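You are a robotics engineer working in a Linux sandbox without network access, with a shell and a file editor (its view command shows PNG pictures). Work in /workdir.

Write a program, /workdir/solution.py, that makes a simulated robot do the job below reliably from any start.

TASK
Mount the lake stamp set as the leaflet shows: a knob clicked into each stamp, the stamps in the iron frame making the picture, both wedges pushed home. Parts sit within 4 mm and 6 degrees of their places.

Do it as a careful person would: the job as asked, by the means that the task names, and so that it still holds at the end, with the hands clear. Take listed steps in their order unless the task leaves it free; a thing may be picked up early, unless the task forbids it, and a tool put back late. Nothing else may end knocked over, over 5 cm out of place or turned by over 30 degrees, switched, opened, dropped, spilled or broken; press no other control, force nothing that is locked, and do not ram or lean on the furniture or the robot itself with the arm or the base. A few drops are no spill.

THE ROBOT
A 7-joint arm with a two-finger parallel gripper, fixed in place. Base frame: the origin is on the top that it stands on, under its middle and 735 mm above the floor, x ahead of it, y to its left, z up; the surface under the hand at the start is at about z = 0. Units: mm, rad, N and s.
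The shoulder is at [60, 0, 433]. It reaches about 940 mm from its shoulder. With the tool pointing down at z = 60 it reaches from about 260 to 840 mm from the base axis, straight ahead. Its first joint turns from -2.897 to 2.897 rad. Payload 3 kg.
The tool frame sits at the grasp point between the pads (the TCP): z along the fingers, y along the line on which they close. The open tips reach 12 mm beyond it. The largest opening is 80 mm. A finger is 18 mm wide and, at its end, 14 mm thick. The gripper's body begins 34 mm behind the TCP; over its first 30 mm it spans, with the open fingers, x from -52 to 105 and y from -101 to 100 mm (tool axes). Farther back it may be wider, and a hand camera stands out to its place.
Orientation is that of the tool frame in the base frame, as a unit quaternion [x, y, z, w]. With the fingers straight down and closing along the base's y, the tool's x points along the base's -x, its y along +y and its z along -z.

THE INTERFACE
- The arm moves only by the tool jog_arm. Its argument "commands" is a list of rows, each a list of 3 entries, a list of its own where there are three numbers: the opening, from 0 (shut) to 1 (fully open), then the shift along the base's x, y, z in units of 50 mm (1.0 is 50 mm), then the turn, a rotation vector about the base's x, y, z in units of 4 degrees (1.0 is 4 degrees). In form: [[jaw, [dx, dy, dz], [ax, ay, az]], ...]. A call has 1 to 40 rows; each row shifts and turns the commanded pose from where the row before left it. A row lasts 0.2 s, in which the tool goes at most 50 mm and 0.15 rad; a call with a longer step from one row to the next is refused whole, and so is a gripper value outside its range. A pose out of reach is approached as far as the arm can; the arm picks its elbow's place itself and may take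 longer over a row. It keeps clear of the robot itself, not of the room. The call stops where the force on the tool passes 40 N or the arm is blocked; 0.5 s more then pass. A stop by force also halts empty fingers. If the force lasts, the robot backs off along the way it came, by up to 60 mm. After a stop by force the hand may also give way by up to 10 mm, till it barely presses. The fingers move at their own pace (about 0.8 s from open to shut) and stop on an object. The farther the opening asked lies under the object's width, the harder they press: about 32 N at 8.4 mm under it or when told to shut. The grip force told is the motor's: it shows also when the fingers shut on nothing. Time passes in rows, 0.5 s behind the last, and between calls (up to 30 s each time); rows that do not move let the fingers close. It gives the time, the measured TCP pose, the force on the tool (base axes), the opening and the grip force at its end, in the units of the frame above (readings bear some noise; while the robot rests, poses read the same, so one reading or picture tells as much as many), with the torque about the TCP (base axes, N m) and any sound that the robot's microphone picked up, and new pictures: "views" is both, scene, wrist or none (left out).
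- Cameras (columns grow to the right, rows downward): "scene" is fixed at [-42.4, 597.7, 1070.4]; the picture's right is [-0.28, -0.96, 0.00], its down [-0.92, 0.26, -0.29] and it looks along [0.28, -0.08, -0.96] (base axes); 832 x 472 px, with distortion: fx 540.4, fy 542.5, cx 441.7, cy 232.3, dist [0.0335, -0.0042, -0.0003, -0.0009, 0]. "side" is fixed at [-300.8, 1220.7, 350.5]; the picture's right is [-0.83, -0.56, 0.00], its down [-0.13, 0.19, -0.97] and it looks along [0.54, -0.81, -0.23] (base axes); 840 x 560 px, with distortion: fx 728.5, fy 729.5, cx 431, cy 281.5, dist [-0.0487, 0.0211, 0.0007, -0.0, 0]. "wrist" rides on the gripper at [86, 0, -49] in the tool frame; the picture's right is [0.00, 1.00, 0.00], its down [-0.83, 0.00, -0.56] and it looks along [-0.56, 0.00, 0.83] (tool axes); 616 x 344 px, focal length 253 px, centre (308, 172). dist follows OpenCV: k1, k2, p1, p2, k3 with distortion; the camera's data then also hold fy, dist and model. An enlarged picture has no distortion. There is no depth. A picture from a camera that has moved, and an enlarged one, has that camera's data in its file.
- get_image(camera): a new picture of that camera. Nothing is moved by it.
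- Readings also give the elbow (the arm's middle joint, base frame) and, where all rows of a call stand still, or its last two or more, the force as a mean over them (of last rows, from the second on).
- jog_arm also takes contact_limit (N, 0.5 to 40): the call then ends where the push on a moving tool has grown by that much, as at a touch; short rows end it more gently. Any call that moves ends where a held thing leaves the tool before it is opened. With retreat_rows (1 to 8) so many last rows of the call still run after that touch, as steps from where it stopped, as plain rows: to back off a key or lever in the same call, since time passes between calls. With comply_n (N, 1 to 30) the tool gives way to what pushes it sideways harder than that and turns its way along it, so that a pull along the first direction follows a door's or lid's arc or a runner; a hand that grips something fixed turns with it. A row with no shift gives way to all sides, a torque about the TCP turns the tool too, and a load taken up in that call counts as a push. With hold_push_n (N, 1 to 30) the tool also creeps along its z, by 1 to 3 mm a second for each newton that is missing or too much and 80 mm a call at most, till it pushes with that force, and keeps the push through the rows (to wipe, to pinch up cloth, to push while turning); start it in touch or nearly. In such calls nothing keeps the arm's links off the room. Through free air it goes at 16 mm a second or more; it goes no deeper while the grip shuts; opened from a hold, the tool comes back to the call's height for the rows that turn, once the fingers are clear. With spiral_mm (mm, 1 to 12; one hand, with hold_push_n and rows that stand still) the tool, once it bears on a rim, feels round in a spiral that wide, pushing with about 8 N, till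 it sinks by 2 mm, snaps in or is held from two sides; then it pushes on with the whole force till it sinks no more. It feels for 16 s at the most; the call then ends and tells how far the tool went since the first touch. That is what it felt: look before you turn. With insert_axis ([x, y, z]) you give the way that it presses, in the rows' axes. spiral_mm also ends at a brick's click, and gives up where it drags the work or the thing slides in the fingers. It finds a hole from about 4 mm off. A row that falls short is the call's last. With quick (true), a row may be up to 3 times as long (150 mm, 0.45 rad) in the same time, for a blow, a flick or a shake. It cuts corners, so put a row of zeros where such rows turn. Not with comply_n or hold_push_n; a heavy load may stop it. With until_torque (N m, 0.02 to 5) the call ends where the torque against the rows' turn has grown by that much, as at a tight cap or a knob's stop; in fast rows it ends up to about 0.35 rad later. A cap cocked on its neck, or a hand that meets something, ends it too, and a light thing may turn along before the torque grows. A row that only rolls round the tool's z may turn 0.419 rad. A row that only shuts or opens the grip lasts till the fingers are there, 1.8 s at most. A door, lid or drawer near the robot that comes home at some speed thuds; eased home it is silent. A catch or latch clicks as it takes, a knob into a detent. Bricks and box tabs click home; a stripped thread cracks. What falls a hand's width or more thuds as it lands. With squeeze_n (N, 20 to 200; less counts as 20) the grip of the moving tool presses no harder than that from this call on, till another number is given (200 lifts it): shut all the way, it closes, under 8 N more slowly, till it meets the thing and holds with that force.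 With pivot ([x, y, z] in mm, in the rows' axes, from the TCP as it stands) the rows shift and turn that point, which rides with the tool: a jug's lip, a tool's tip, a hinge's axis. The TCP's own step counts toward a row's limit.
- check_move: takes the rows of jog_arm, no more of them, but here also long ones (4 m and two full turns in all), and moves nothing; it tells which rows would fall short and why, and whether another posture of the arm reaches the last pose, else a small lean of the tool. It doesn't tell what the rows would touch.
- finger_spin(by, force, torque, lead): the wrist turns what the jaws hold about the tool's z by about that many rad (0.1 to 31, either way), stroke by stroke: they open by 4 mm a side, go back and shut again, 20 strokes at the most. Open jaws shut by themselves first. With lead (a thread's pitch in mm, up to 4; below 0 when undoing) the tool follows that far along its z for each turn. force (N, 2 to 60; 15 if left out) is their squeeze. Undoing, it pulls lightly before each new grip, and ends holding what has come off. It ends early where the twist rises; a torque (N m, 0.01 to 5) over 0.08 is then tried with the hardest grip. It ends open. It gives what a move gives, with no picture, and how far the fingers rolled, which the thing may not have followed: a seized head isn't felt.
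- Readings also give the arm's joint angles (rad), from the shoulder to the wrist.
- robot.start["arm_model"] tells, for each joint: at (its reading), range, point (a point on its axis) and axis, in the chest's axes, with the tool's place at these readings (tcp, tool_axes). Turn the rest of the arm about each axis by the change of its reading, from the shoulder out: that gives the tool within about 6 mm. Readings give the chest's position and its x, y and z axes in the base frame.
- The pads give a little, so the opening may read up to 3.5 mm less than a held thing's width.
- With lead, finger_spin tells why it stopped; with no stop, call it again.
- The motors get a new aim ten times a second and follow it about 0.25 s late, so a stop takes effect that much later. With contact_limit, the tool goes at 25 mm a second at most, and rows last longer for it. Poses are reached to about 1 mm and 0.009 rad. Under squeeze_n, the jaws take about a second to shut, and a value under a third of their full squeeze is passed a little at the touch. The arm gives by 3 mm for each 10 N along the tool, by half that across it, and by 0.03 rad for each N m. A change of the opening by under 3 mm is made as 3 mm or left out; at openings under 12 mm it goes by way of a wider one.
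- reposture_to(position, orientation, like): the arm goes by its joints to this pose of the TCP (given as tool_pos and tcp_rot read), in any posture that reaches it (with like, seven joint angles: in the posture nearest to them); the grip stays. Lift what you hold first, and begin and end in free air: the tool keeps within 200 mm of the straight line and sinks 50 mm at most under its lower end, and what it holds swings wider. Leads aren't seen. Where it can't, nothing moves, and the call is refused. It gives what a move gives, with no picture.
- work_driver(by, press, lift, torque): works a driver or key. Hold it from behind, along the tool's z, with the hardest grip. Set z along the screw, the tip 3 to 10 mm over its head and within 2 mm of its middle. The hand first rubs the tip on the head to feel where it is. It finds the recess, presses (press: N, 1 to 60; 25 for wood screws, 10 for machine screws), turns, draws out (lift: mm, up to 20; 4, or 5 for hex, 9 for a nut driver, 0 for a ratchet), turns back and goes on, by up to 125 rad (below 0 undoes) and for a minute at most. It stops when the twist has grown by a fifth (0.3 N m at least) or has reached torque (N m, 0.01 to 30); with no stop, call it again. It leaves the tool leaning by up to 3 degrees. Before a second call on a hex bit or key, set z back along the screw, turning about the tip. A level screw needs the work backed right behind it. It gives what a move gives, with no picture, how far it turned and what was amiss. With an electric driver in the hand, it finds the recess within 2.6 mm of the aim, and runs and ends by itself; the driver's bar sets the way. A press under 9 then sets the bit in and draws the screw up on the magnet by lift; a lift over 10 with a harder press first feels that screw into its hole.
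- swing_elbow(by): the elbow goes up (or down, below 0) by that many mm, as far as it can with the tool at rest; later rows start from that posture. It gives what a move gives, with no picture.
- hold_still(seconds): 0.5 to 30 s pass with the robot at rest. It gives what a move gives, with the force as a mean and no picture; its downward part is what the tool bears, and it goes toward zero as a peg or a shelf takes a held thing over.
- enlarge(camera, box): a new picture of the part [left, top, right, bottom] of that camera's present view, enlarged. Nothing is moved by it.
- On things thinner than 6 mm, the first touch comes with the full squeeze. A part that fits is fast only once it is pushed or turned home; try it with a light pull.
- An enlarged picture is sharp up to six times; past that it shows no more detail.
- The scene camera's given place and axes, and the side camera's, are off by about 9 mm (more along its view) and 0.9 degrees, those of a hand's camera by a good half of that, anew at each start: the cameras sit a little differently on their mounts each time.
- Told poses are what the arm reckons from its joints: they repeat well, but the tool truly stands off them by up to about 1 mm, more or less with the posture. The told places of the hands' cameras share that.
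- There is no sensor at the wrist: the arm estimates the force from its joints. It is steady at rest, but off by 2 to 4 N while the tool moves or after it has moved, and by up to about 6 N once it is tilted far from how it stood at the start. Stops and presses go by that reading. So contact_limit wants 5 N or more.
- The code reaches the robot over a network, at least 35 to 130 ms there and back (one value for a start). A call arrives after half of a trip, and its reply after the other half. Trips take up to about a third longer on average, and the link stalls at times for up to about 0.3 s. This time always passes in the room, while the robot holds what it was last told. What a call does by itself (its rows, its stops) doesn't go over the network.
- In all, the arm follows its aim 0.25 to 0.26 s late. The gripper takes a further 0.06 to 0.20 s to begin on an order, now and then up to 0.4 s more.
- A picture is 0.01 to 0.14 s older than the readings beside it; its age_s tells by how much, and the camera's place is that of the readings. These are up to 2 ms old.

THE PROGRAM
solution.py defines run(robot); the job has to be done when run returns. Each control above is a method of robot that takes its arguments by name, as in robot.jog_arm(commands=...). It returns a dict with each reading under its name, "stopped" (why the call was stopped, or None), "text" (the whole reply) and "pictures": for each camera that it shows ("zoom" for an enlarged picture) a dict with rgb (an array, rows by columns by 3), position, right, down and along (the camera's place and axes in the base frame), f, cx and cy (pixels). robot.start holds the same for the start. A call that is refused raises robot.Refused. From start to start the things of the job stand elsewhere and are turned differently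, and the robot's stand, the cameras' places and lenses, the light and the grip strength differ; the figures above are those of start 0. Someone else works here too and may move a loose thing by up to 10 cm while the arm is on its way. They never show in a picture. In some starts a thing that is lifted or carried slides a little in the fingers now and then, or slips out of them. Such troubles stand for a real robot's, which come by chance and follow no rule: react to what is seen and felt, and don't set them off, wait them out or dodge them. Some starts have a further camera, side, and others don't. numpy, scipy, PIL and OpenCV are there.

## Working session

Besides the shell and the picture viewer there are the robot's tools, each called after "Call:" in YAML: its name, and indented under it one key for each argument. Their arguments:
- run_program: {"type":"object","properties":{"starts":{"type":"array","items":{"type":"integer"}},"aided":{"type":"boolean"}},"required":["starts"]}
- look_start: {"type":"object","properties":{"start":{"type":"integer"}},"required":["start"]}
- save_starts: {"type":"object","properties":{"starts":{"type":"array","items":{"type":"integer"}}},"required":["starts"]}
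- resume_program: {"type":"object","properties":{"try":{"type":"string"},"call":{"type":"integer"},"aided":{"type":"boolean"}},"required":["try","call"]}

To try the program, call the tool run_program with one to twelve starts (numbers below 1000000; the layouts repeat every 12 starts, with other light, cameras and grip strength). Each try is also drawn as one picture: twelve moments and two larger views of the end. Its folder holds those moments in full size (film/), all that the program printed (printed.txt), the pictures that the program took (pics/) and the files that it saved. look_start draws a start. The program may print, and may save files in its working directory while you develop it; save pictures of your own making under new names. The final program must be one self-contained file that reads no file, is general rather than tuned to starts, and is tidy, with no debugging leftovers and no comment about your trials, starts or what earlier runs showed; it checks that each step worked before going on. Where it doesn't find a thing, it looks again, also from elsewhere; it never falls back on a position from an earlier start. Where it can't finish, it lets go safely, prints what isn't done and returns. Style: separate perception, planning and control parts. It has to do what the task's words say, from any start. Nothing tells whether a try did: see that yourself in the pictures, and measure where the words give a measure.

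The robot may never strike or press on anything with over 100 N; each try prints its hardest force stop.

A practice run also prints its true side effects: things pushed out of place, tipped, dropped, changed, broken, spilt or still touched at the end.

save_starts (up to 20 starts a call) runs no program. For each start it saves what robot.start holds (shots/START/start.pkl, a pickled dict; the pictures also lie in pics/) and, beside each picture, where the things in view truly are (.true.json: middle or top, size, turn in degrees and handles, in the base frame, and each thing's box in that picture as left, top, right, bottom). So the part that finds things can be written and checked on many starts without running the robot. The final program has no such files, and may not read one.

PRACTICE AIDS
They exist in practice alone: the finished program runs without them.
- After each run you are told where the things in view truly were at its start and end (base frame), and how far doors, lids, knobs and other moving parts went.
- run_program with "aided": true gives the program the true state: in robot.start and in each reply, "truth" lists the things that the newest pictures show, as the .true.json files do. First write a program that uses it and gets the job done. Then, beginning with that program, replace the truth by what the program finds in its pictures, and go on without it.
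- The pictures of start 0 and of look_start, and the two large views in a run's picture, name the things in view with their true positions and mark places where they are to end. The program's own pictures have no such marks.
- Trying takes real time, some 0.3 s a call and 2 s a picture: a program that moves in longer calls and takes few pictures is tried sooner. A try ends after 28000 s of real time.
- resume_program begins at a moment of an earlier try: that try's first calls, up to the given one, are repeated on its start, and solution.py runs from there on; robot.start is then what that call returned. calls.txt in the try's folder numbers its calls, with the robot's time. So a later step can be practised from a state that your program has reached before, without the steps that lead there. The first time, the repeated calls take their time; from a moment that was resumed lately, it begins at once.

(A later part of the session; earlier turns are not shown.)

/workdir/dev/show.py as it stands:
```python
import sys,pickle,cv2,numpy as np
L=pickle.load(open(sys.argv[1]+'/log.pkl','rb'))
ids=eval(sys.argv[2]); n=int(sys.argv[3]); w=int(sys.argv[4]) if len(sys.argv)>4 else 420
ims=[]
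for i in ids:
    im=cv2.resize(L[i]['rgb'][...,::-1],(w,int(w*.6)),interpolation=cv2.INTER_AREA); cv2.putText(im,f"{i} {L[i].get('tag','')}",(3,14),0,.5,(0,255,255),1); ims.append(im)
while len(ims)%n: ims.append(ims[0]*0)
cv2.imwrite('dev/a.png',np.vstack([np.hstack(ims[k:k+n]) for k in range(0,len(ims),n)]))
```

Call:
run_program:
  starts: [0]
  aided: true

```text
start 0: the program ran to its end; ended at 52 s after 54 calls; force stops 0; side effects: none; picture: runs/008_start0/film.png
truly, at the start (base frame, mm): treetop stamp middle [364.0, 776.0, 15.0], turned 49.0 degrees; cloud stamp middle [166.0, 756.0, 16.0], turned -42.0 degrees; bird stamp middle [185.0, 150.0, 16.0], turned 180.0 degrees; trunk stamp middle [312.0, 258.0, 16.0], turned -32.0 degrees; hillside stamp middle [112.0, 424.0, 13.0], turned -103.0 degrees; peak stamp middle [264.0, 780.0, 14.0], turned -95.0 degrees; ripple stamp middle [270.0, 160.0, 16.0], turned 180.0 degrees; shore stamp middle [80.0, 325.0, 10.0], turned -97.0 degrees; bay stamp middle [274.0, 712.0, 16.0], turned -104.0 degrees; short wedge middle [433.0, 215.0, 39.0], turned -90.0 degrees; long wedge middle [183.0, 430.0, 39.0], turned -90.0 degrees; stamp knob middle [343.0, 605.0, 13.0], turned -81.0 degrees; stamp knob middle [411.0, 492.0, 13.0], turned 18.0 degrees; stamp knob middle [405.0, 645.0, 13.0], turned -1.0 degrees; stamp knob middle [446.0, 434.0, 13.0], turned -146.0 degrees; stamp knob middle [261.0, 646.0, 13.0], turned -157.0 degrees
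truly, at the end (base frame, mm): treetop stamp middle [364.0, 776.0, 15.0], turned 49.0 degrees; cloud stamp middle [166.0, 756.0, 16.0], turned -42.0 degrees; bird stamp middle [185.0, 150.0, 16.0], turned 180.0 degrees; trunk stamp middle [311.0, 257.0, 16.0], turned -32.0 degrees; hillside stamp middle [112.0, 424.0, 13.0], turned -103.0 degrees; peak stamp middle [264.0, 780.0, 14.0], turned -95.0 degrees; ripple stamp middle [270.0, 160.0, 16.0], turned 180.0 degrees; shore stamp middle [80.0, 325.0, 10.0], turned -97.0 degrees; bay stamp middle [274.0, 712.0, 16.0], turned -104.0 degrees; short wedge middle [433.0, 215.0, 39.0], turned -90.0 degrees; long wedge middle [183.0, 430.0, 39.0], turned -90.0 degrees; stamp knob middle [343.0, 605.0, 13.0], turned -81.0 degrees; stamp knob middle [411.0, 492.0, 13.0], turned 18.0 degrees; stamp knob middle [405.0, 645.0, 13.0], turned -1.0 degrees; stamp knob middle [446.0, 434.0, 13.0], turned -146.0 degrees; stamp knob middle [311.0, 257.0, 37.0], turned 168.0 degrees
 -0.2, -0.8] w 15.7 31.6 stop None t 24.0 {}
go [358.49 278.06  45.02] err [ 0.41 -1.36 -0.92] [ 0.07 -0.22 -0.07] F [3.5, -0.9, -1.2] w 15.7 32.2 stop None t 25.7 {}
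go [358.49 278.06  45.02] err [-0.49 -0.96 -0.92] [ 0.07 -0.22 -0.07] F [2.2, -1.8, -1.7] w 31.7 0.0 stop None t 27.2 {}
go [358.49 278.06 114.02] err [-0.09 -0.76 -0.72] [ 0.08 -0.11 -0.08] F [1.5, -1.8, -0.7] w 31.7 0.0 stop None t 28.2 {}
go [364.7 275.8  79. ] err [ 0.  -1.2 -1. ] [-0.11 -0.23 -0.11] F [0.5, -0.4, -1.1] w 31.7 0.1 stop None t 30.1 {}
go [364.7 275.8  45. ] err [-0.2 -1.  -0.3] [-0.11 -0.23 -0.11] F [0.8, 1.1, -1.1] w 31.7 0.1 stop None t 32.2 {}
go [364.7 275.8  45. ] err [-0.2 -1.  -0.2] [-0.11 -0.23 -0.11] F [0.8, 1.2, -0.9] w 15.9 31.5 stop None t 34.2 {}
go [364.7 275.8  89. ] err [-0.9 -0.8  0.2] [-0.11 -0.23 -0.11] F [0.8, 0.5, -0.3] w 15.9 32.0 stop None t 35.2 {}
go [311.8 258.6  67. ] err [ 0.  -0.9 -1. ] [-0.11 -0.23 -0.11] F [-0.1, 0.1, -1.5] w 15.9 31.9 stop None t 36.1 {}
go [311.8 258.6  67. ] err [-0.1 -1.3 -0.9] [-0.11 -0.23 -0.11] F [-0.4, 0.6, -1.2] w 15.9 31.7 stop None t 36.9 {}
go [311.8 258.6  59. ] err [-0.2 -1.1 -0.8] [-0.11 -0.23 -0.11] F [0.9, 0.6, 0.3] w 15.9 31.8 stop None t 38.9 {}
go [311.8 258.6  56. ] err [ 0.  -1.2 -0.6] [-0.11 -0.23 -0.11] F [0.3, 0.9, -0.8] w 15.9 31.8 stop None t 40.2 {}
go [311.8 258.6  54. ] err [ 0.  -1.1 -0.1] [-0.11 -0.23 -0.11] F [-0.5, 0.0, -0.3] w 15.9 31.7 stop None t 41.4 {}
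go [311.8 258.6  52. ] err [ 0.1 -0.9  1.6] [-0.11 -0.23 -0.11] F [-0.6, -0.6, 4.2] w 15.9 32.0 stop None t 42.6 {}
go [311.8 258.6  50. ] err [ 0.7 -0.4  3.3] [-0.11 -0.23 -0.11] F [-1.0, -1.5, 8.3] w 15.9 32.4 stop None t 43.7 {}
go [311.8 258.6  48. ] err [ 0.1 -0.4  3.4] [-0.11 -0.23 -0.11] F [-1.3, -2.1, 10.1] w 15.9 31.9 stop None t 44.9 {}
go [311.8 258.6  46. ] err [ 0.6 -0.5  4.1] [ 0.   -0.23  0.  ] F [-1.4, -0.6, 12.0] w 15.9 31.8 stop None t 46.1 {'heard': 'snap'}
go [311.8 258.6  44. ] err [ 0.3 -0.4  5.2] [ 0.11 -0.34 -0.11] F [0.5, -1.0, 16.0] w 15.9 31.9 stop None t 47.2 {}
go [311.8 258.6  71. ] err [-0.6 -0.8 -0.6] [-0.11 -0.23 -0.11] F [0.8, 0.4, -0.8] w 15.9 31.6 stop None t 48.2 {}
go [311.8 258.6  53. ] err [ 0.  -1.  -0.6] [-0.11 -0.23 -0.11] F [0.5, 0.3, -1.0] w 15.9 31.5 stop None t 49.7 {}
go [311.8 258.6  53. ] err [ 0.1 -1.  -0.5] [-0.11 -0.23 -0.11] F [0.5, 0.2, -0.6] w 31.9 0.0 stop None t 51.1 {}
go [311.8 258.6 146. ] err [-0.7 -1.2 -0.9] [-0.11 -0.23 -0.11] F [0.8, 0.9, -1.1] w 31.9 0.1 stop None t 52.2 {}
```

```bash
cd /workdir; cut -c1-220 runs/008_start0/printed.txt | head -24; python3 dev/show.py runs/008_start0 "range(4,21)" 4 400
```

```text
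go [300. 500. 220.] err [ 0.4  0.4 -0.4] [-0.11 -0.11  0.  ] F [0.8, 0.1, -0.5] w 80.0 0.0 stop None t 2.0 {}
go [238.28 632.88 148.97] err [-0.28 -0.48 -0.87] [-0.04 -0.15  0.05] F [0.7, -0.9, 0.1] w 80.0 0.0 stop None t 3.7 {}
go [265.56 620.17 148.97] err [ 0.04 -0.17  0.23] [ 0.05 -0.13 -0.  ] F [0.6, 0.5, 0.2] w 80.0 0.1 stop None t 6.9 {}
kfit [260.54 648.08  13.04] [142.01  12.57] 0.5606383365710745 -0.5569989241259182
go [271.7  639.37 142.76] err [ 0.7  -0.37 -0.36] [-0.31  0.1  -0.01] F [-0.1, 1.5, 1.0] w 32.2 0.1 stop None t 12.1 {}
go [271.7  639.37  42.76] err [ 0.4  -0.57 -0.86] [-0.33  0.11  0.23] F [0.6, 1.0, -0.9] w 32.2 0.1 stop None t 13.4 {}
[0.7, 1.143, 0.506, 1.59, 0.658, 0.553, 1.004]
go [271.7  639.37  22.76] err [ 0.7  -0.77 -0.36] [-0.27  0.09  0.09] F [0.3, 1.9, 0.3] w 32.2 0.0 stop None t 14.8 {}
go [271.7  639.37  22.76] err [ 0.6  -0.77 -0.46] [-0.27  0.09  0.09] F [0.2, 1.8, 0.3] w 15.7 32.4 stop None t 16.7 {}
go [271.7  639.37 122.76] err [ 0.2  -0.97 -0.36] [-0.1  -0.08 -0.  ] F [-0.4, 1.0, -1.5] w 15.7 32.0 stop None t 18.0 {}
go [300. 430. 150.] err [ 0.3 -1.4 -0.4] [-0.11 -0.23 -0.23] F [1.0, 0.8, -0.5] w 15.7 31.7 stop None t 20.5 {}
go [358.49 278.06 134.02] err [ 0.11 -0.66  0.08] [0.27 0.11 0.22] F [0.4, -1.3, -0.9] w 15.7 32.6 stop None t 22.2 {}
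[2.096, 0.787, -0.977, 2.733, -0.056, -0.068, 1.681]
go [358.49 278.06  58.02] err [ 0.01 -1.46 -1.32] [-0.02 -0.09 -0.11] F [0.5, 0.0, -0.3] w 15.7 32.1 stop None t 23.2 {}
go [358.49 278.06  58.02] err [-0.09 -1.36 -1.02] [-0.02 -0.09 -0.11] F [0.8, -0.2, -0.8] w 15.7 31.6 stop None t 24.0 {}
go [358.49 278.06  45.02] err [ 0.41 -1.36 -0.92] [ 0.07 -0.22 -0.07] F [3.5, -0.9, -1.2] w 15.7 32.2 stop None t 25.7 {}
go [358.49 278.06  45.02] err [-0.49 -0.96 -0.92] [ 0.07 -0.22 -0.07] F [2.2, -1.8, -1.7] w 31.7 0.0 stop None t 27.2 {}
go [358.49 278.06 114.02] err [-0.09 -0.76 -0.72] [ 0.08 -0.11 -0.08] F [1.5, -1.8, -0.7] w 31.7 0.0 stop None t 28.2 {}
go [364.7 275.8  79. ] err [ 0.  -1.2 -1. ] [-0.11 -0.23 -0.11] F [0.5, -0.4, -1.1] w 31.7 0.1 stop None t 30.1 {}
go [364.7 275.8  45. ] err [-0.2 -1.  -0.3] [-0.11 -0.23 -0.11] F [0.8, 1.1, -1.1] w 31.7 0.1 stop None t 32.2 {}
go [364.7 275.8  45. ] err [-0.2 -1.  -0.2] [-0.11 -0.23 -0.11] F [0.8, 1.2, -0.9] w 15.9 31.5 stop None t 34.2 {}
go [364.7 275.8  89. ] err [-0.9 -0.8  0.2] [-0.11 -0.23 -0.11] F [0.8, 0.5, -0.3] w 15.9 32.0 stop None t 35.2 {}
go [311.8 258.6  67. ] err [ 0.  -0.9 -1. ] [-0.11 -0.23 -0.11] F [-0.1, 0.1, -1.5] w 15.9 31.9 stop None t 36.1 {}
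go [311.8 258.6  67. ] err [-0.1 -1.3 -0.9] [-0.11 -0.23 -0.11] F [-0.4, 0.6, -1.2] w 15.9 31.7 stop None t 36.9 {}
```

View /workdir/dev/a.png

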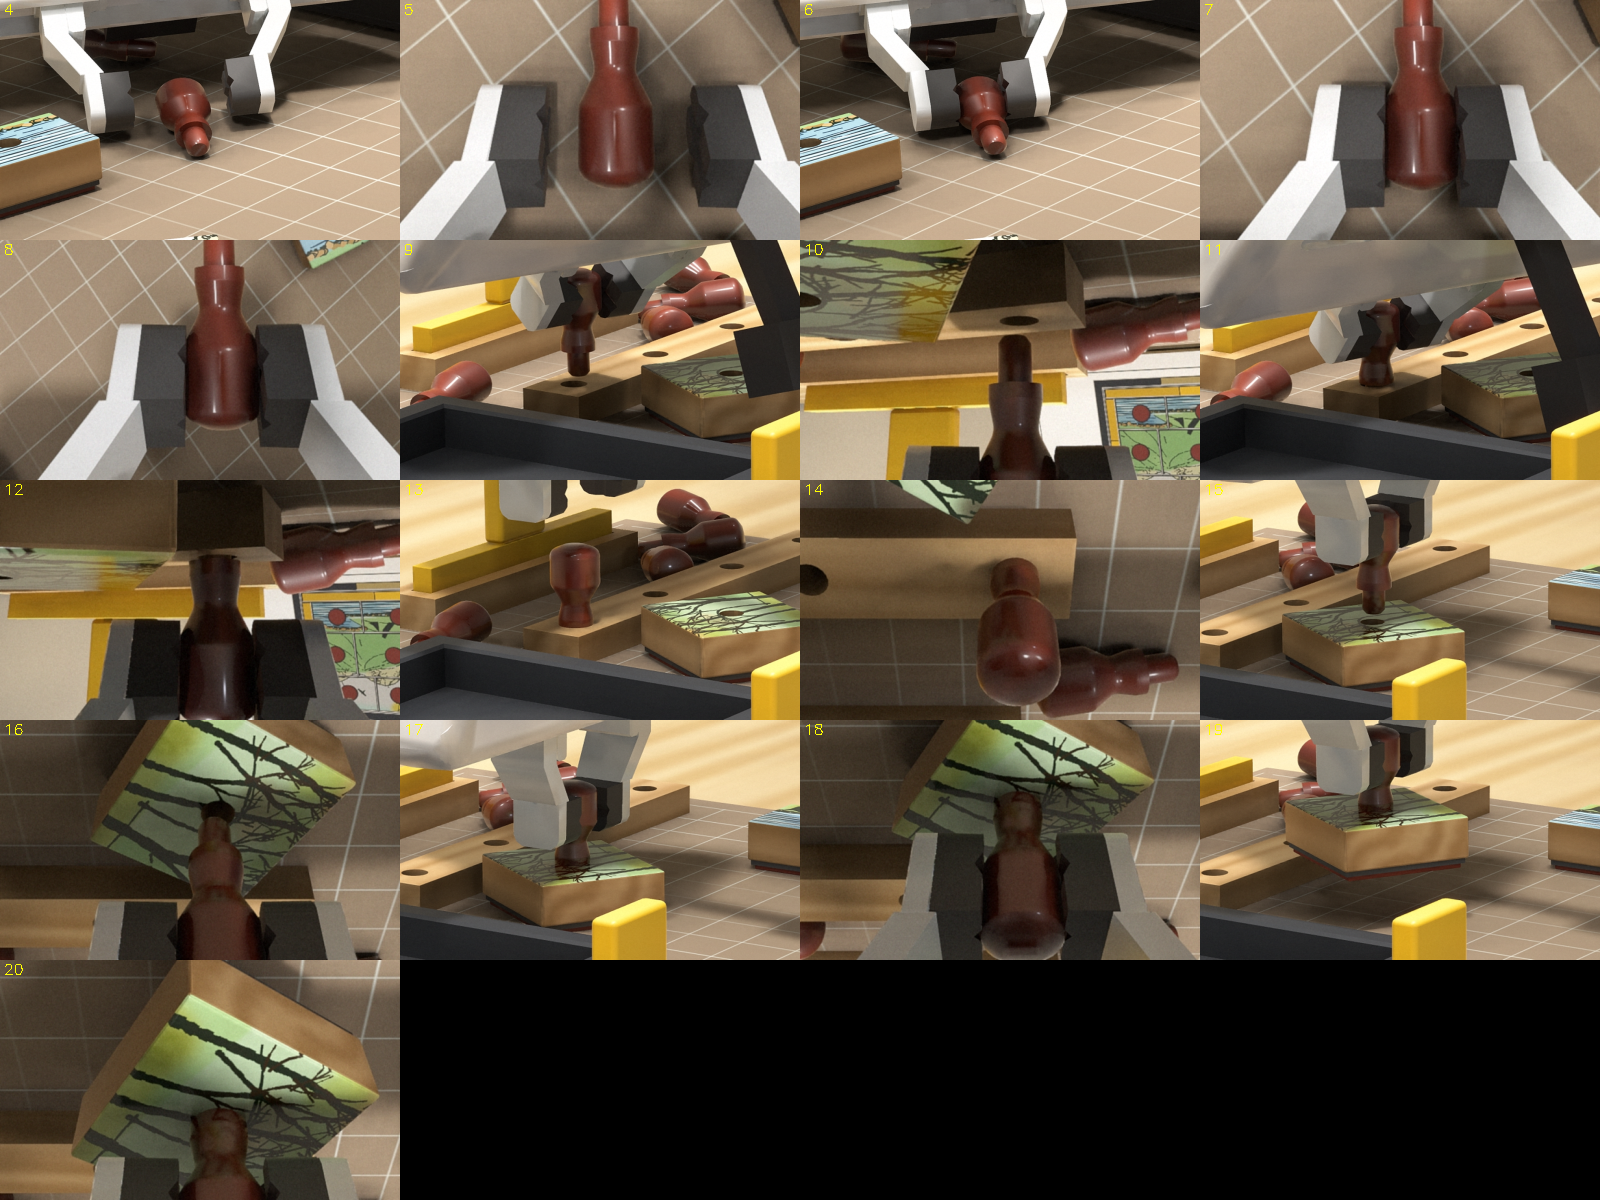

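Call:
save_starts:
  starts: [12,13,14,15,16,17,18,19,20,21,22,23,24,25,26,27,28,29,30,31]

```text
shots/12: start.pkl, pics/000_scene.true.json, pics/000_wrist.true.json, pics/000_side.true.json
shots/13: start.pkl, pics/000_scene.true.json, pics/000_wrist.true.json, pics/000_side.true.json
shots/14: start.pkl, pics/000_scene.true.json, pics/000_wrist.true.json, pics/000_side.true.json
shots/15: start.pkl, pics/000_scene.true.json, pics/000_wrist.true.json, pics/000_side.true.json
shots/16: start.pkl, pics/000_scene.true.json, pics/000_wrist.true.json, pics/000_side.true.json
shots/17: start.pkl, pics/000_scene.true.json, pics/000_wrist.true.json, pics/000_side.true.json
shots/18: start.pkl, pics/000_scene.true.json, pics/000_wrist.true.json, pics/000_side.true.json
shots/19: start.pkl, pics/000_scene.true.json, pics/000_wrist.true.json, pics/000_side.true.json
shots/20: start.pkl, pics/000_scene.true.json, pics/000_wrist.true.json, pics/000_side.true.json
shots/21: start.pkl, pics/000_scene.true.json, pics/000_wrist.true.json, pics/000_side.true.json
shots/22: start.pkl, pics/000_scene.true.json, pics/000_wrist.true.json, pics/000_side.true.json
shots/23: start.pkl, pics/000_scene.true.json, pics/000_wrist.true.json, pics/000_side.true.json
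shots/24: start.pkl, pics/000_scene.true.json, pics/000_wrist.true.json, pics/000_side.true.json
shots/25: start.pkl, pics/000_scene.true.json, pics/000_wrist.true.json, pics/000_side.true.json
shots/26: start.pkl, pics/000_scene.true.json, pics/000_wrist.true.json, pics/000_side.true.json
shots/27: start.pkl, pics/000_scene.true.json, pics/000_wrist.true.json, pics/000_side.true.json
shots/28: start.pkl, pics/000_scene.true.json, pics/000_wrist.true.json, pics/000_side.true.json
shots/29: start.pkl, pics/000_scene.true.json, pics/000_wrist.true.json, pics/000_side.true.json
shots/30: start.pkl, pics/000_scene.true.json, pics/000_wrist.true.json, pics/000_side.true.json
shots/31: start.pkl, pics/000_scene.true.json, pics/000_wrist.true.json, pics/000_side.true.json
```

```bash
cd /workdir; mkdir -p src
cat > src/00_head.py <<'E'
"""Mount the lake stamp set in the order of its leaflet.

Row by row from the back, three stamps go into the iron frame and a knob is clicked into each;
then the short wedge and the long wedge are pushed home. A lying knob is first stood in a rack,
so that it can be taken from above. Lengths are in mm and angles in degrees, but for the arm's
joints. Poses are 4 x 4 matrices in the base frame unless their name or comment tells otherwise.
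"""
import base64
import itertools
from dataclasses import dataclass

import cv2
import numpy as np
from scipy.optimize import least_squares
from scipy.spatial.transform import Rotation


class Setback(Exception):
    """A step has not worked; the job looks again and tries anew."""


# ======================================================================================
# Geometry
# ======================================================================================

def shift(x=0.0, y=0.0, z=0.0):
    pose = np.eye(4)
    pose[:3, 3] = x, y, z
    return pose


def turn(x=0.0, y=0.0, z=0.0):
    """The pose that turns by this rotation vector."""
    pose = np.eye(4)
    pose[:3, :3] = Rotation.from_rotvec([x, y, z], degrees=True).as_matrix()
    return pose


def nudge(step):
    """The pose for a shift (first three numbers) and a rotation vector (last three)."""
    return shift(*step[:3]) @ turn(*step[3:])


def inverse(pose):
    return np.linalg.inv(pose)


def place(pose, points):
    """Points moved by a pose; a stack of poses gives a stack of point sets."""
    points = np.asarray(points, float)
    if points.ndim == 1:
        return pose[..., :3, :3] @ points + pose[..., :3, 3]
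    return points @ np.swapaxes(pose[..., :3, :3], -1, -2) + pose[..., None, :3, 3]


def origin(pose):
    return pose[..., :3, 3]


def length(vectors):
    return np.linalg.norm(vectors, axis=-1)


def unit(vectors):
    return vectors / np.maximum(length(vectors), 1e-9)[..., None]


def turn_between(start, end):
    """The rotation vector, in base axes, that takes one pose to another."""
    change = end[..., :3, :3] @ np.swapaxes(start[..., :3, :3], -1, -2)
    return Rotation.from_matrix(change).as_rotvec(degrees=True)


def heading(vector):
    return np.degrees(np.arctan2(vector[..., 1], vector[..., 0]))


def wrapped(angle):
    return (angle + 180) % 360 - 180


def tilt_of(pose):
    """How far the pose's z axis is from pointing up."""
    return np.degrees(np.arccos(np.clip(pose[..., 2, 2], -1, 1)))


def box(low, high):
    return np.array(list(itertools.product(*zip(low, high))), float)


def slab(x, y, width, depth, top, bottom=0.0):
    return box((x - width / 2, y - depth / 2, bottom), (x + width / 2, y + depth / 2, top))


def lathe(profile, sides=20):
    """Points on a body of revolution about z, from (height, radius) pairs."""
    angles = np.linspace(0, 2 * np.pi, sides, endpoint=False)
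    return np.array([(r * np.cos(a), r * np.sin(a), z) for z, r in profile for a in angles])


def skin(low, high, spacing):
    """Points spread over the faces of a box."""
    ticks = [np.linspace(a, b, int(np.ceil((b - a) / spacing)) + 1) for a, b in zip(low, high)]
    points = np.stack(np.meshgrid(*ticks), -1).reshape(-1, 3)
    return points[(np.isclose(points, low) | np.isclose(points, high)).any(1)]


DOWN = turn(y=180)

E
cat > src/10_kit.py <<'E'

# ======================================================================================
# The kit
# Its axes: origin on the table under the iron frame's middle, x to the picture's right,
# y towards the leaflet.
# ======================================================================================

MAT_SIZE, MAT_TOP = (680, 330), 6.0
FRAME_OUTER, FRAME_INNER, FRAME_MOUTH = (188.5, 142.3), (168.5, 122.5), (172.2, 125.8)
FRAME_TOP, FRAME_FLOOR, BRASS_WIDTH = 26.0, 11.0, 60.4
RACK_TOP = 18.0
RACKS = [slab(230, 60, 178, 24, RACK_TOP), slab(-215, 125, 228, 24, RACK_TOP)]
RACK_HOLES = [(155 + 50 * i, 60, RACK_TOP) for i in range(4)] + \
             [(-115 - 50 * i, 125, RACK_TOP) for i in range(5)]
WEDGE_STANDS = [slab(215, 128, 126, 22, 20), slab(0, -122, 181, 22, 20)]
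FRAME_WALLS = [slab(side * 89.25, 0, 10, 142.5, FRAME_TOP) for side in (-1, 1)] + \
              [slab(0, side * 66.25, 188.5, 10, FRAME_TOP) for side in (-1, 1)]
LEAFLET = [slab(-15, 189 + 5.2 * i, 440, 12, 10 * (i + 1)) for i in range(28)] + \
          [slab(-15, 360, 440, 70, 280)]
ROOM_WALL = slab(0, 440, 2400, 110, 1200)

# A stamp's axes: origin at its hole, in the top face; x and y as in the picture.
STAMP_HEIGHT = 20.0
STAMP_ROWS = [(35, {"treetop": 63, "cloud": 41, "bird": 53}),
              (45, {"trunk": 49, "hillside": 71, "peak": 37}),
              (31, {"ripple": 43, "shore": 67, "bay": 47})]

# A knob's axes: origin at the tip of its peg, z towards its head.
KNOB_LENGTH, KNOB_PEG, KNOB_HEAD, KNOB_WIDTH = 41.0, 10.0, 33.0, 17.0
KNOB_PARTS = [lathe([(0, 2.5), (1.3, 3.75), (10, 3.75)]),
              lathe([(10, 6), (13, 6), (19, 5)]),
              lathe([(19, 5), (27, 8.5), (38.5, 8.5), (40.3, 7), (41, 4.5)])]
KNOB_SLOPE, KNOB_TIP_HEIGHT = 9.0, 4.0  # as it lies on a level top

# A wedge's axes: origin under the middle of its blade, x along it, z up its handle.
WEDGE_THICKNESS, WEDGE_BLADE, WEDGE_HEIGHT, WEDGE_HANDLE = 8.0, 24.0, 66.0, 28.0


@dataclass(frozen=True)
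class Design:
    """What a part is like, and its pose in the kit's axes once it is mounted."""
    name: str
    kind: str
    size: tuple
    parts: tuple
    home: np.ndarray = None


def stamp_designs():
    designs, back = {}, FRAME_INNER[1] / 2 - 0.5
    for depth, row in STAMP_ROWS:
        left = -FRAME_INNER[0] / 2 + 0.5
        for name, width in row.items():
            home = shift(left + width / 2, back - depth / 2, FRAME_FLOOR + STAMP_HEIGHT)
            body = slab(0, 0, width, depth, 0, -STAMP_HEIGHT)
            designs[name] = Design(name, "stamp", (width, depth), (body,), home)
            left += width + 1
        back -= depth + 1
    return designs


def wedge_design(name, span, home):
    parts = (slab(0, 0, span, WEDGE_THICKNESS, WEDGE_BLADE),
             slab(0, 0, WEDGE_HANDLE, WEDGE_THICKNESS, WEDGE_HEIGHT, WEDGE_BLADE))
    return Design(name, "wedge", (span, WEDGE_THICKNESS), parts, home)


STAMPS = stamp_designs()
KNOB = Design("knob", "knob", (KNOB_WIDTH, KNOB_WIDTH), tuple(KNOB_PARTS))
WEDGES = {"short": wedge_design("short", 112, shift(80, 4.2, FRAME_FLOOR) @ turn(z=90)),
          "long": wedge_design("long", 167, shift(0, -57, FRAME_FLOOR))}
WEDGE_RESTS = {"short": shift(215, 128, MAT_TOP), "long": shift(0, -122, MAT_TOP)}


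@dataclass(eq=False)
class Thing:
    """A part where it was last seen."""
    design: Design
    pose: np.ndarray
    match: float = 0.0

    @property
    def solids(self):
        return [place(self.pose, part) for part in self.design.parts]

    @property
    def middle(self):
        points = np.concatenate(self.design.parts)
        return place(self.pose, (points.min(0) + points.max(0)) / 2)

E
cat > src/20_view.py <<'E'

# ======================================================================================
# Perception: pictures
# ======================================================================================

class View:
    """A picture with its camera's pose (x right, y down, z along); mount corrects that pose."""

    def __init__(self, picture, mount=np.eye(4)):
        self.rgb = np.asarray(picture["rgb"], np.float32)
        axes = np.column_stack([picture[name] for name in ("right", "down", "along")])
        self.told = shift(*picture["position"])
        self.told[:3, :3] = Rotation.from_matrix(axes).as_matrix()
        self.pose = self.told @ mount
        self.focus = np.array([picture["f"], picture.get("fy", picture["f"])])
        self.centre = np.array([picture["cx"], picture["cy"]]) - 0.5
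        self.radial = picture.get("dist", (0, 0))[:2]
        self.size = np.array(self.rgb.shape[1::-1])

    def project(self, points, pose=None):
        pose = self.pose if pose is None else pose
        local = (points - origin(pose)) @ pose[:3, :3]
        flat = local[..., :2] / np.maximum(local[..., 2:], 1.0)
        if any(self.radial):
            square = np.minimum((flat ** 2).sum(-1, keepdims=True), 2.0)
            flat = flat * (1 + square * (self.radial[0] + square * self.radial[1]))
        return self.centre + self.focus * flat

    def scale(self, points):
        """Pixels to the mm at these points."""
        return self.focus[0] / np.maximum((points - origin(self.pose)) @ self.pose[:3, 2], 1.0)

    def shows(self, pixels, border=1):
        return ((pixels >= border) & (pixels <= self.size - 1 - border)).all(-1)

    def on_level(self, pixels, z):
        """Where the rays of these pixels meet the height z."""
        flat = (np.asarray(pixels, float) - self.centre) / self.focus
        rays = flat @ self.pose[:3, :2].T + self.pose[:3, 2]
        reach = (z - self.pose[2, 3]) / np.minimum(rays[..., 2:], -1e-3)
        return origin(self.pose) + rays * reach

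    def plan(self, middle, half, step):
        """The picture as from straight above, round a point and at its height.

        Gives the colours, which of them the picture holds, and the points that they belong to.
        """
        ticks = np.arange(-half, half + step / 2, step)
        points = middle + np.stack([*np.meshgrid(ticks, ticks), np.zeros((len(ticks),) * 2)], -1)
        pixels = self.project(points)
        sharp = blurred(self.rgb, 0.4 * step * min(self.scale(middle), self.focus[0] / 150))
        return sample(sharp, pixels), self.shows(pixels), points


def blurred(image, sigma):
    return cv2.GaussianBlur(image, (0, 0), sigma) if sigma > 0.3 else image


def sample(image, pixels):
    """The image's values at a grid of pixel positions."""
    return cv2.remap(image, pixels.astype(np.float32), None, cv2.INTER_LINEAR,
                     borderMode=cv2.BORDER_REPLICATE)


def tones(rgb):
    """Log brightness, log red to green and log green to blue; light shifts the first alone."""
    red, green, blue = np.moveaxis(np.log(rgb + 6), -1, 0)
    return np.stack([np.log(rgb.mean(-1) + 6), red - green, green - blue], -1)


def ramp(values, low, high):
    return np.clip((values - low) / (high - low), 0, 1).astype(np.float32)


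def redness(rgb):
    tone = tones(rgb)
    return ramp(tone[..., 1] - 0.7 * np.abs(tone[..., 2]), 0.1, 0.34)


def yellowness(rgb):
    tone = tones(rgb)
    return ramp(tone[..., 2] - 1.3 * np.abs(tone[..., 1] - 0.1), 0.35, 0.75)


def greyness(rgb):
    tone = tones(rgb)
    return ramp(tone[..., 1] + tone[..., 2], 0.3, 0.12) * ramp(rgb.mean(-1), 190, 140)

E
cat > src/21_frame.py <<'E'

# ======================================================================================
# Perception: the iron frame and the hand camera's mount
# ======================================================================================

def spot_kit(view, middle=(300, 200), half=800, step=4.0):
    """The kit's rough pose, from the grey frame between the yellow wedges, and a score for it."""
    rgb, seen, points = view.plan(np.array([*middle, FRAME_TOP]), half, step)
    grey, yellow = greyness(rgb) * seen, yellowness(rgb) * seen
    ticks = np.arange(-320, 321, step)
    grid = np.stack(np.meshgrid(ticks, ticks), -1)

    def patch(local, x, y, width, depth):
        inside = (np.abs(local - (x, y)) <= (width / 2, depth / 2)).all(-1)
        return inside.astype(np.float32)

    def contrast(local, x, y, width, depth, rim):
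        core = patch(local, x, y, width, depth)
        ring = patch(local, x, y, width + 2 * rim, depth + 2 * rim) - core
        return core / core.sum() - ring / ring.sum()

    best = (-1.0, None)
    for angle in range(0, 360, 3):
        local = grid @ turn(z=angle)[:2, :2]
        wedges = sum(contrast(local, *origin(WEDGE_RESTS[name])[:2], design.size[0], 30, 25)
                     for name, design in WEDGES.items())
        score = cv2.filter2D(grey, -1, contrast(local, 0, 0, *FRAME_OUTER, 20), borderType=0)
        score += 0.7 * cv2.filter2D(yellow, -1, wedges, borderType=0)
        peak = np.unravel_index(score.argmax(), score.shape)
        if score[peak] > best[0]:
            best = (float(score[peak]), shift(*points[peak][:2]) @ turn(z=angle))
    return best[1], best[0]


def rim_points(width, depth, y=0.0, spacing=9.0):
    """Points along a rectangle on the frame's top, and their outward normals."""
    points, normals = [], []
    for normal in ((1, 0, 0), (-1, 0, 0), (0, 1, 0), (0, -1, 0)):
        normal = np.array(normal, float)
        along = np.cross((0, 0, 1), normal)
        out, half = np.abs([normal, along]) @ (width / 2, depth / 2, 0)
        for offset in np.linspace(2.5 - half, half - 2.5, max(3, int(2 * half / spacing))):
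            points.append(normal * out + along * offset + (0, y, FRAME_TOP))
            normals.append(normal)
    return np.array(points), np.array(normals)


def frame_edges(view, kit):
    """Points on the frame's edges that stand out in this view, and the way to their warm side."""
    outer, outward = rim_points(*FRAME_OUTER)
    camera = place(inverse(kit), origin(view.pose))
    outer[((camera - outer) * outward).sum(1) > 0, 2] = np.nan
    wall = (FRAME_OUTER[1] - FRAME_MOUTH[1]) / 2
    brass, off_brass = rim_points(BRASS_WIDTH, wall, (wall - FRAME_OUTER[1]) / 2, 5.0)
    points, normals = np.vstack([outer, brass]), np.vstack([outward, -off_brass])
    keep = np.isfinite(points[:, 2]) & ~((points[:, 1] < -71) & (np.abs(points[:, 0]) < 34))
    return points[keep], normals[keep]


def image_normals(view, points, normals):
    """The unit normals, in the picture, of level edges with these normals."""
    pixels = view.project(points)
    along = unit(view.project(points + np.cross((0, 0, 1), normals)) - pixels)
    across = np.column_stack([-along[:, 1], along[:, 0]])
    side = np.sign(((view.project(points + normals) - pixels) * across).sum(1))
    return pixels, across * side[:, None]


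def edge_offsets(image, pixels, normals, reach):
    """How far along each normal the image rises fastest, and how fast."""
    steps = np.arange(-reach, reach + 0.1, 0.25)
    along = np.column_stack([-normals[:, 1], normals[:, 0]])
    line = pixels[:, None] + steps[:, None] * normals[:, None]
    profile = np.mean([sample(image, line + k * along[:, None]) for k in range(-3, 4)], axis=0)
    slope = cv2.GaussianBlur(np.gradient(profile, axis=1), (9, 1), 2.0) * 4
    peak = slope.argmax(1)
    inside = (peak > 0) & (peak < len(steps) - 1)
    return steps[peak], slope.max(1) * inside


def best_slide(image, pixels, normals, reach):
    """The shift in the picture that lays these edge points best on rising edges."""
    rise_y, rise_x = np.gradient(blurred(image, 2.0))
    ticks = np.arange(-reach, reach + 1, 1.5)
    slides = np.stack(np.meshgrid(ticks, ticks), -1).reshape(-1, 2)
    spots = pixels + slides[:, None]
    rise = sample(rise_x, spots) * normals[:, 0] + sample(rise_y, spots) * normals[:, 1]
    return slides[np.clip(rise, -4, 4).sum(1).argmax()]


def fit_frame(views, kit, mount):
    """The kit's pose and the hand camera's mount that lay the frame's edges on these views.

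    Also gives the share of edge points that were found in their place.
    """
    def unpack(x):
        return kit @ shift(*x[:3]) @ turn(z=x[3]), mount @ nudge(x[4:])

    x, spread = np.zeros(10), np.array([30, 30, 1.0, 10, 5, 5, 5, 0.6, 0.6, 0.6])
    for stage, reach in enumerate((5.0, 4.0, 2.5, 1.5, 1.0, 1.0)):
        now_kit, now_mount = unpack(x)
        found, wanted = [], 0
        for view in views:
            view.pose = view.told @ now_mount
            local, normals = frame_edges(view, now_kit)
            points = place(now_kit, local)
            pixels, normals = image_normals(view, points, normals @ now_kit[:3, :3].T)
            warmth = view.rgb[..., 0] - view.rgb[..., 2]
            image = warmth if stage < 3 else view.rgb[..., 0]
            scale = view.scale(points)
            if stage < 2:
                pixels = pixels + best_slide(warmth, pixels, normals, 16 * scale.mean())
            offsets, rise = edge_offsets(image, pixels, normals, max(2.0, reach * scale.mean()))
            shown = view.shows(pixels, 8)
            keep = shown & (rise > 1.0)
            wanted += shown.sum()
            edges = pixels + offsets[:, None] * normals
            found.append((view, local[keep], edges[keep], (normals / scale[:, None])[keep]))

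        def misses(x):
            now_kit, now_mount = unpack(x)
            return np.concatenate([0.3 * x / spread] + [
                ((view.project(place(now_kit, local), view.told @ now_mount) - edges) * weight).sum(1)
                for view, local, edges, weight in found])

        fit = least_squares(misses, x, loss="cauchy", f_scale=reach / 2 if stage < 3 else 0.35)
        x = fit.x
    return *unpack(x), (np.abs(fit.fun[10:]) < 0.6).sum() / max(wanted, 40)

E
cat > dev/build.py <<'E'
import glob,sys,os
os.chdir('/workdir')
src=''.join(open(f).read() for f in sorted(glob.glob('src/*.py'))).rstrip()+'\n'
open('dev/sol.py','w').write(src)
if len(sys.argv)>1:
    open('solution.py','w').write(src+''.join('\n\n'+open('dev/'+a).read() for a in sys.argv[1:] if a!='final'))
E
python3 dev/build.py
cat > dev/common.py <<'E'
import sys,pickle,glob,json,time
from sol import *
np.set_printoptions(precision=2,suppress=True,linewidth=170)
def start(i): return pickle.load(open(f'/workdir/shots/{i}/start.pkl','rb'))
def truth(i):
    seen={}
    for f in glob.glob(f'/workdir/shots/{i}/pics/*.true.json'):
        for t in json.load(open(f))['things']: seen[(t['name'],tuple(t['centre']))]=t
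    return list(seen.values())
def true_kit(i):
    w=[t for t in truth(i%12) if t['name']=='long wedge'][0]
    return shift(*w['centre'][:2])@turn(z=w['yaw'])@shift(0,122)
def draw(im,view,solids,col=(255,0,255),k=1):
    for s in solids:
        h=cv2.convexHull(view.project(s).astype('f4')); cv2.polylines(im,[np.round(((h+.5)*k-.5)*16).astype('i4')],True,col,1,cv2.LINE_AA,4)
def tile(ims,n,name='/workdir/dev/a.png',w=None):
    if w: ims=[cv2.resize(i,(w,int(w*ims[0].shape[0]/ims[0].shape[1])),interpolation=cv2.INTER_AREA) for i in ims]
    ims=list(ims)
    while len(ims)%n: ims.append(ims[0]*0)
    cv2.imwrite(name,np.vstack([np.hstack(ims[k:k+n]) for k in range(0,len(ims),n)])[...,::-1].clip(0,255).astype('u1'))
E
cat > dev/t.py <<'E'
from common import *
for i in range(32):
    s=start(i); t=time.time(); K=true_kit(i); out=[]
    for c in ('scene','wrist'):
        k,sc=spot_kit(View(s['pictures'][c])); d=inverse(K)@k
        out.append(f"{c} {sc:.2f} {origin(d)[:2]} {heading(d[:3,0]):.0f}")
    print(i,list(s['pictures']),out,round(time.time()-t,1))
E
python3 dev/t.py
```

```text
0 ['scene', 'wrist', 'side'] ['scene 1.47 [-14.  -9.] -0', 'wrist 0.53 [-6.  7.] -0'] 2.8
1 ['scene', 'wrist', 'side'] ['scene 1.44 [18. -1.] -0', 'wrist 1.30 [ 2. -9.] -0'] 2.9
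2 ['scene', 'wrist', 'side'] ['scene 1.38 [-10.  11.] -0', 'wrist 1.40 [ 6. 19.] -0'] 3.0
3 ['scene', 'wrist', 'side'] ['scene 1.22 [-10.  -9.] -0', 'wrist 1.42 [-6. -1.] -0'] 3.0
4 ['scene', 'wrist', 'side'] ['scene 1.37 [-4.  9.] -0', 'wrist 1.72 [ -4. -11.] -0'] 3.1
5 ['scene', 'wrist', 'side'] ['scene 1.44 [5.66 1.04] 3', 'wrist 1.23 [-8.49  9.52] -0'] 3.1
6 ['scene', 'wrist', 'side'] ['scene 1.48 [ -2.83 -13.11] 3', 'wrist 1.26 [-2.83  9.52] 3'] 3.1
7 ['scene', 'wrist', 'side'] ['scene 1.44 [6. 3.] -0', 'wrist 0.46 [-122.  703.] 93'] 3.1
8 ['scene', 'wrist', 'side'] ['scene 0.92 [25.46 15.18] -0', 'wrist 1.33 [ 0.   -4.62] -0'] 3.0
9 ['scene', 'wrist', 'side'] ['scene 1.07 [-6.  9.] -0', 'wrist 1.33 [-2.  1.] -0'] 2.8
10 ['scene', 'wrist', 'side'] ['scene 1.19 [-19.8    9.52] -0', 'wrist 1.22 [-5.66  1.04] -0'] 2.9
11 ['scene', 'wrist', 'side'] ['scene 1.42 [-11.31   1.04] 3', 'wrist 1.36 [ 0.   12.35] -0'] 2.9
12 ['scene', 'wrist', 'side'] ['scene 1.50 [ 6. -1.] -0', 'wrist 1.15 [ 2. 11.] -0'] 2.9
13 ['scene', 'wrist', 'side'] ['scene 1.11 [2. 7.] -0', 'wrist 0.47 [126. 239.] 15'] 3.2
14 ['scene', 'wrist', 'side'] ['scene 1.52 [ 6. -1.] -0', 'wrist 0.54 [182. 499.] -108'] 3.3
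15 ['scene', 'wrist', 'side'] ['scene 0.89 [10. -1.] -0', 'wrist 1.42 [-6. -1.] -0'] 3.2
16 ['scene', 'wrist', 'side'] ['scene 1.27 [-8.  5.] -0', 'wrist 0.37 [-172.  777.] 180'] 3.2
17 ['scene', 'wrist', 'side'] ['scene 1.49 [-2.83 26.49] -0', 'wrist 1.23 [8.49 9.52] -0'] 3.2
18 ['scene', 'wrist', 'side'] ['scene 1.46 [ -2.83 -18.76] -0', 'wrist 1.69 [5.66 1.04] -0'] 3.2
19 ['scene', 'wrist', 'side'] ['scene 1.40 [18. 11.] -0', 'wrist 1.25 [2. 3.] -0'] 3.2
20 ['scene', 'wrist', 'side'] ['scene 1.04 [-5.66 12.35] -0', 'wrist 1.35 [ 5.66 -4.62] -0'] 3.1
21 ['scene', 'wrist', 'side'] ['scene 0.79 [ 2. -3.] -0', 'wrist 1.32 [2. 1.] -0'] 3.2
22 ['scene', 'wrist', 'side'] ['scene 0.98 [ 11.31 -21.59] -0', 'wrist 1.21 [-5.66  1.04] -0'] 3.1
23 ['scene', 'wrist', 'side'] ['scene 1.21 [ 8.49 20.84] -0', 'wrist 1.36 [ 2.83 15.18] 3'] 3.1
24 ['scene', 'wrist', 'side'] ['scene 1.24 [ 6. -9.] -0', 'wrist 1.65 [-6. -1.] -0'] 3.1
25 ['scene', 'wrist', 'side'] ['scene 1.48 [-6. -1.] 3', 'wrist 1.45 [-2.  3.] -0'] 3.1
26 ['scene', 'wrist', 'side'] ['scene 1.43 [ 6. -1.] 3', 'wrist 1.01 [-14.  -5.] 3'] 3.2
27 ['scene', 'wrist', 'side'] ['scene 1.19 [10. 11.] -0', 'wrist 0.36 [-290.  459.] 117'] 3.1
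28 ['scene', 'wrist', 'side'] ['scene 1.18 [8. 5.] -0', 'wrist 1.05 [0. 1.] -0'] 3.1
29 ['scene', 'wrist', 'side'] ['scene 1.06 [-5.66 23.66] -0', 'wrist 1.31 [-2.83  3.87] -0'] 3.1
30 ['scene', 'wrist', 'side'] ['scene 1.49 [-8.49  3.87] -0', 'wrist 1.23 [0.   1.04] -0'] 3.1
31 ['scene', 'wrist', 'side'] ['scene 1.32 [30. 35.] -0', 'wrist 0.18 [-90. 427.] 114'] 3.1
```

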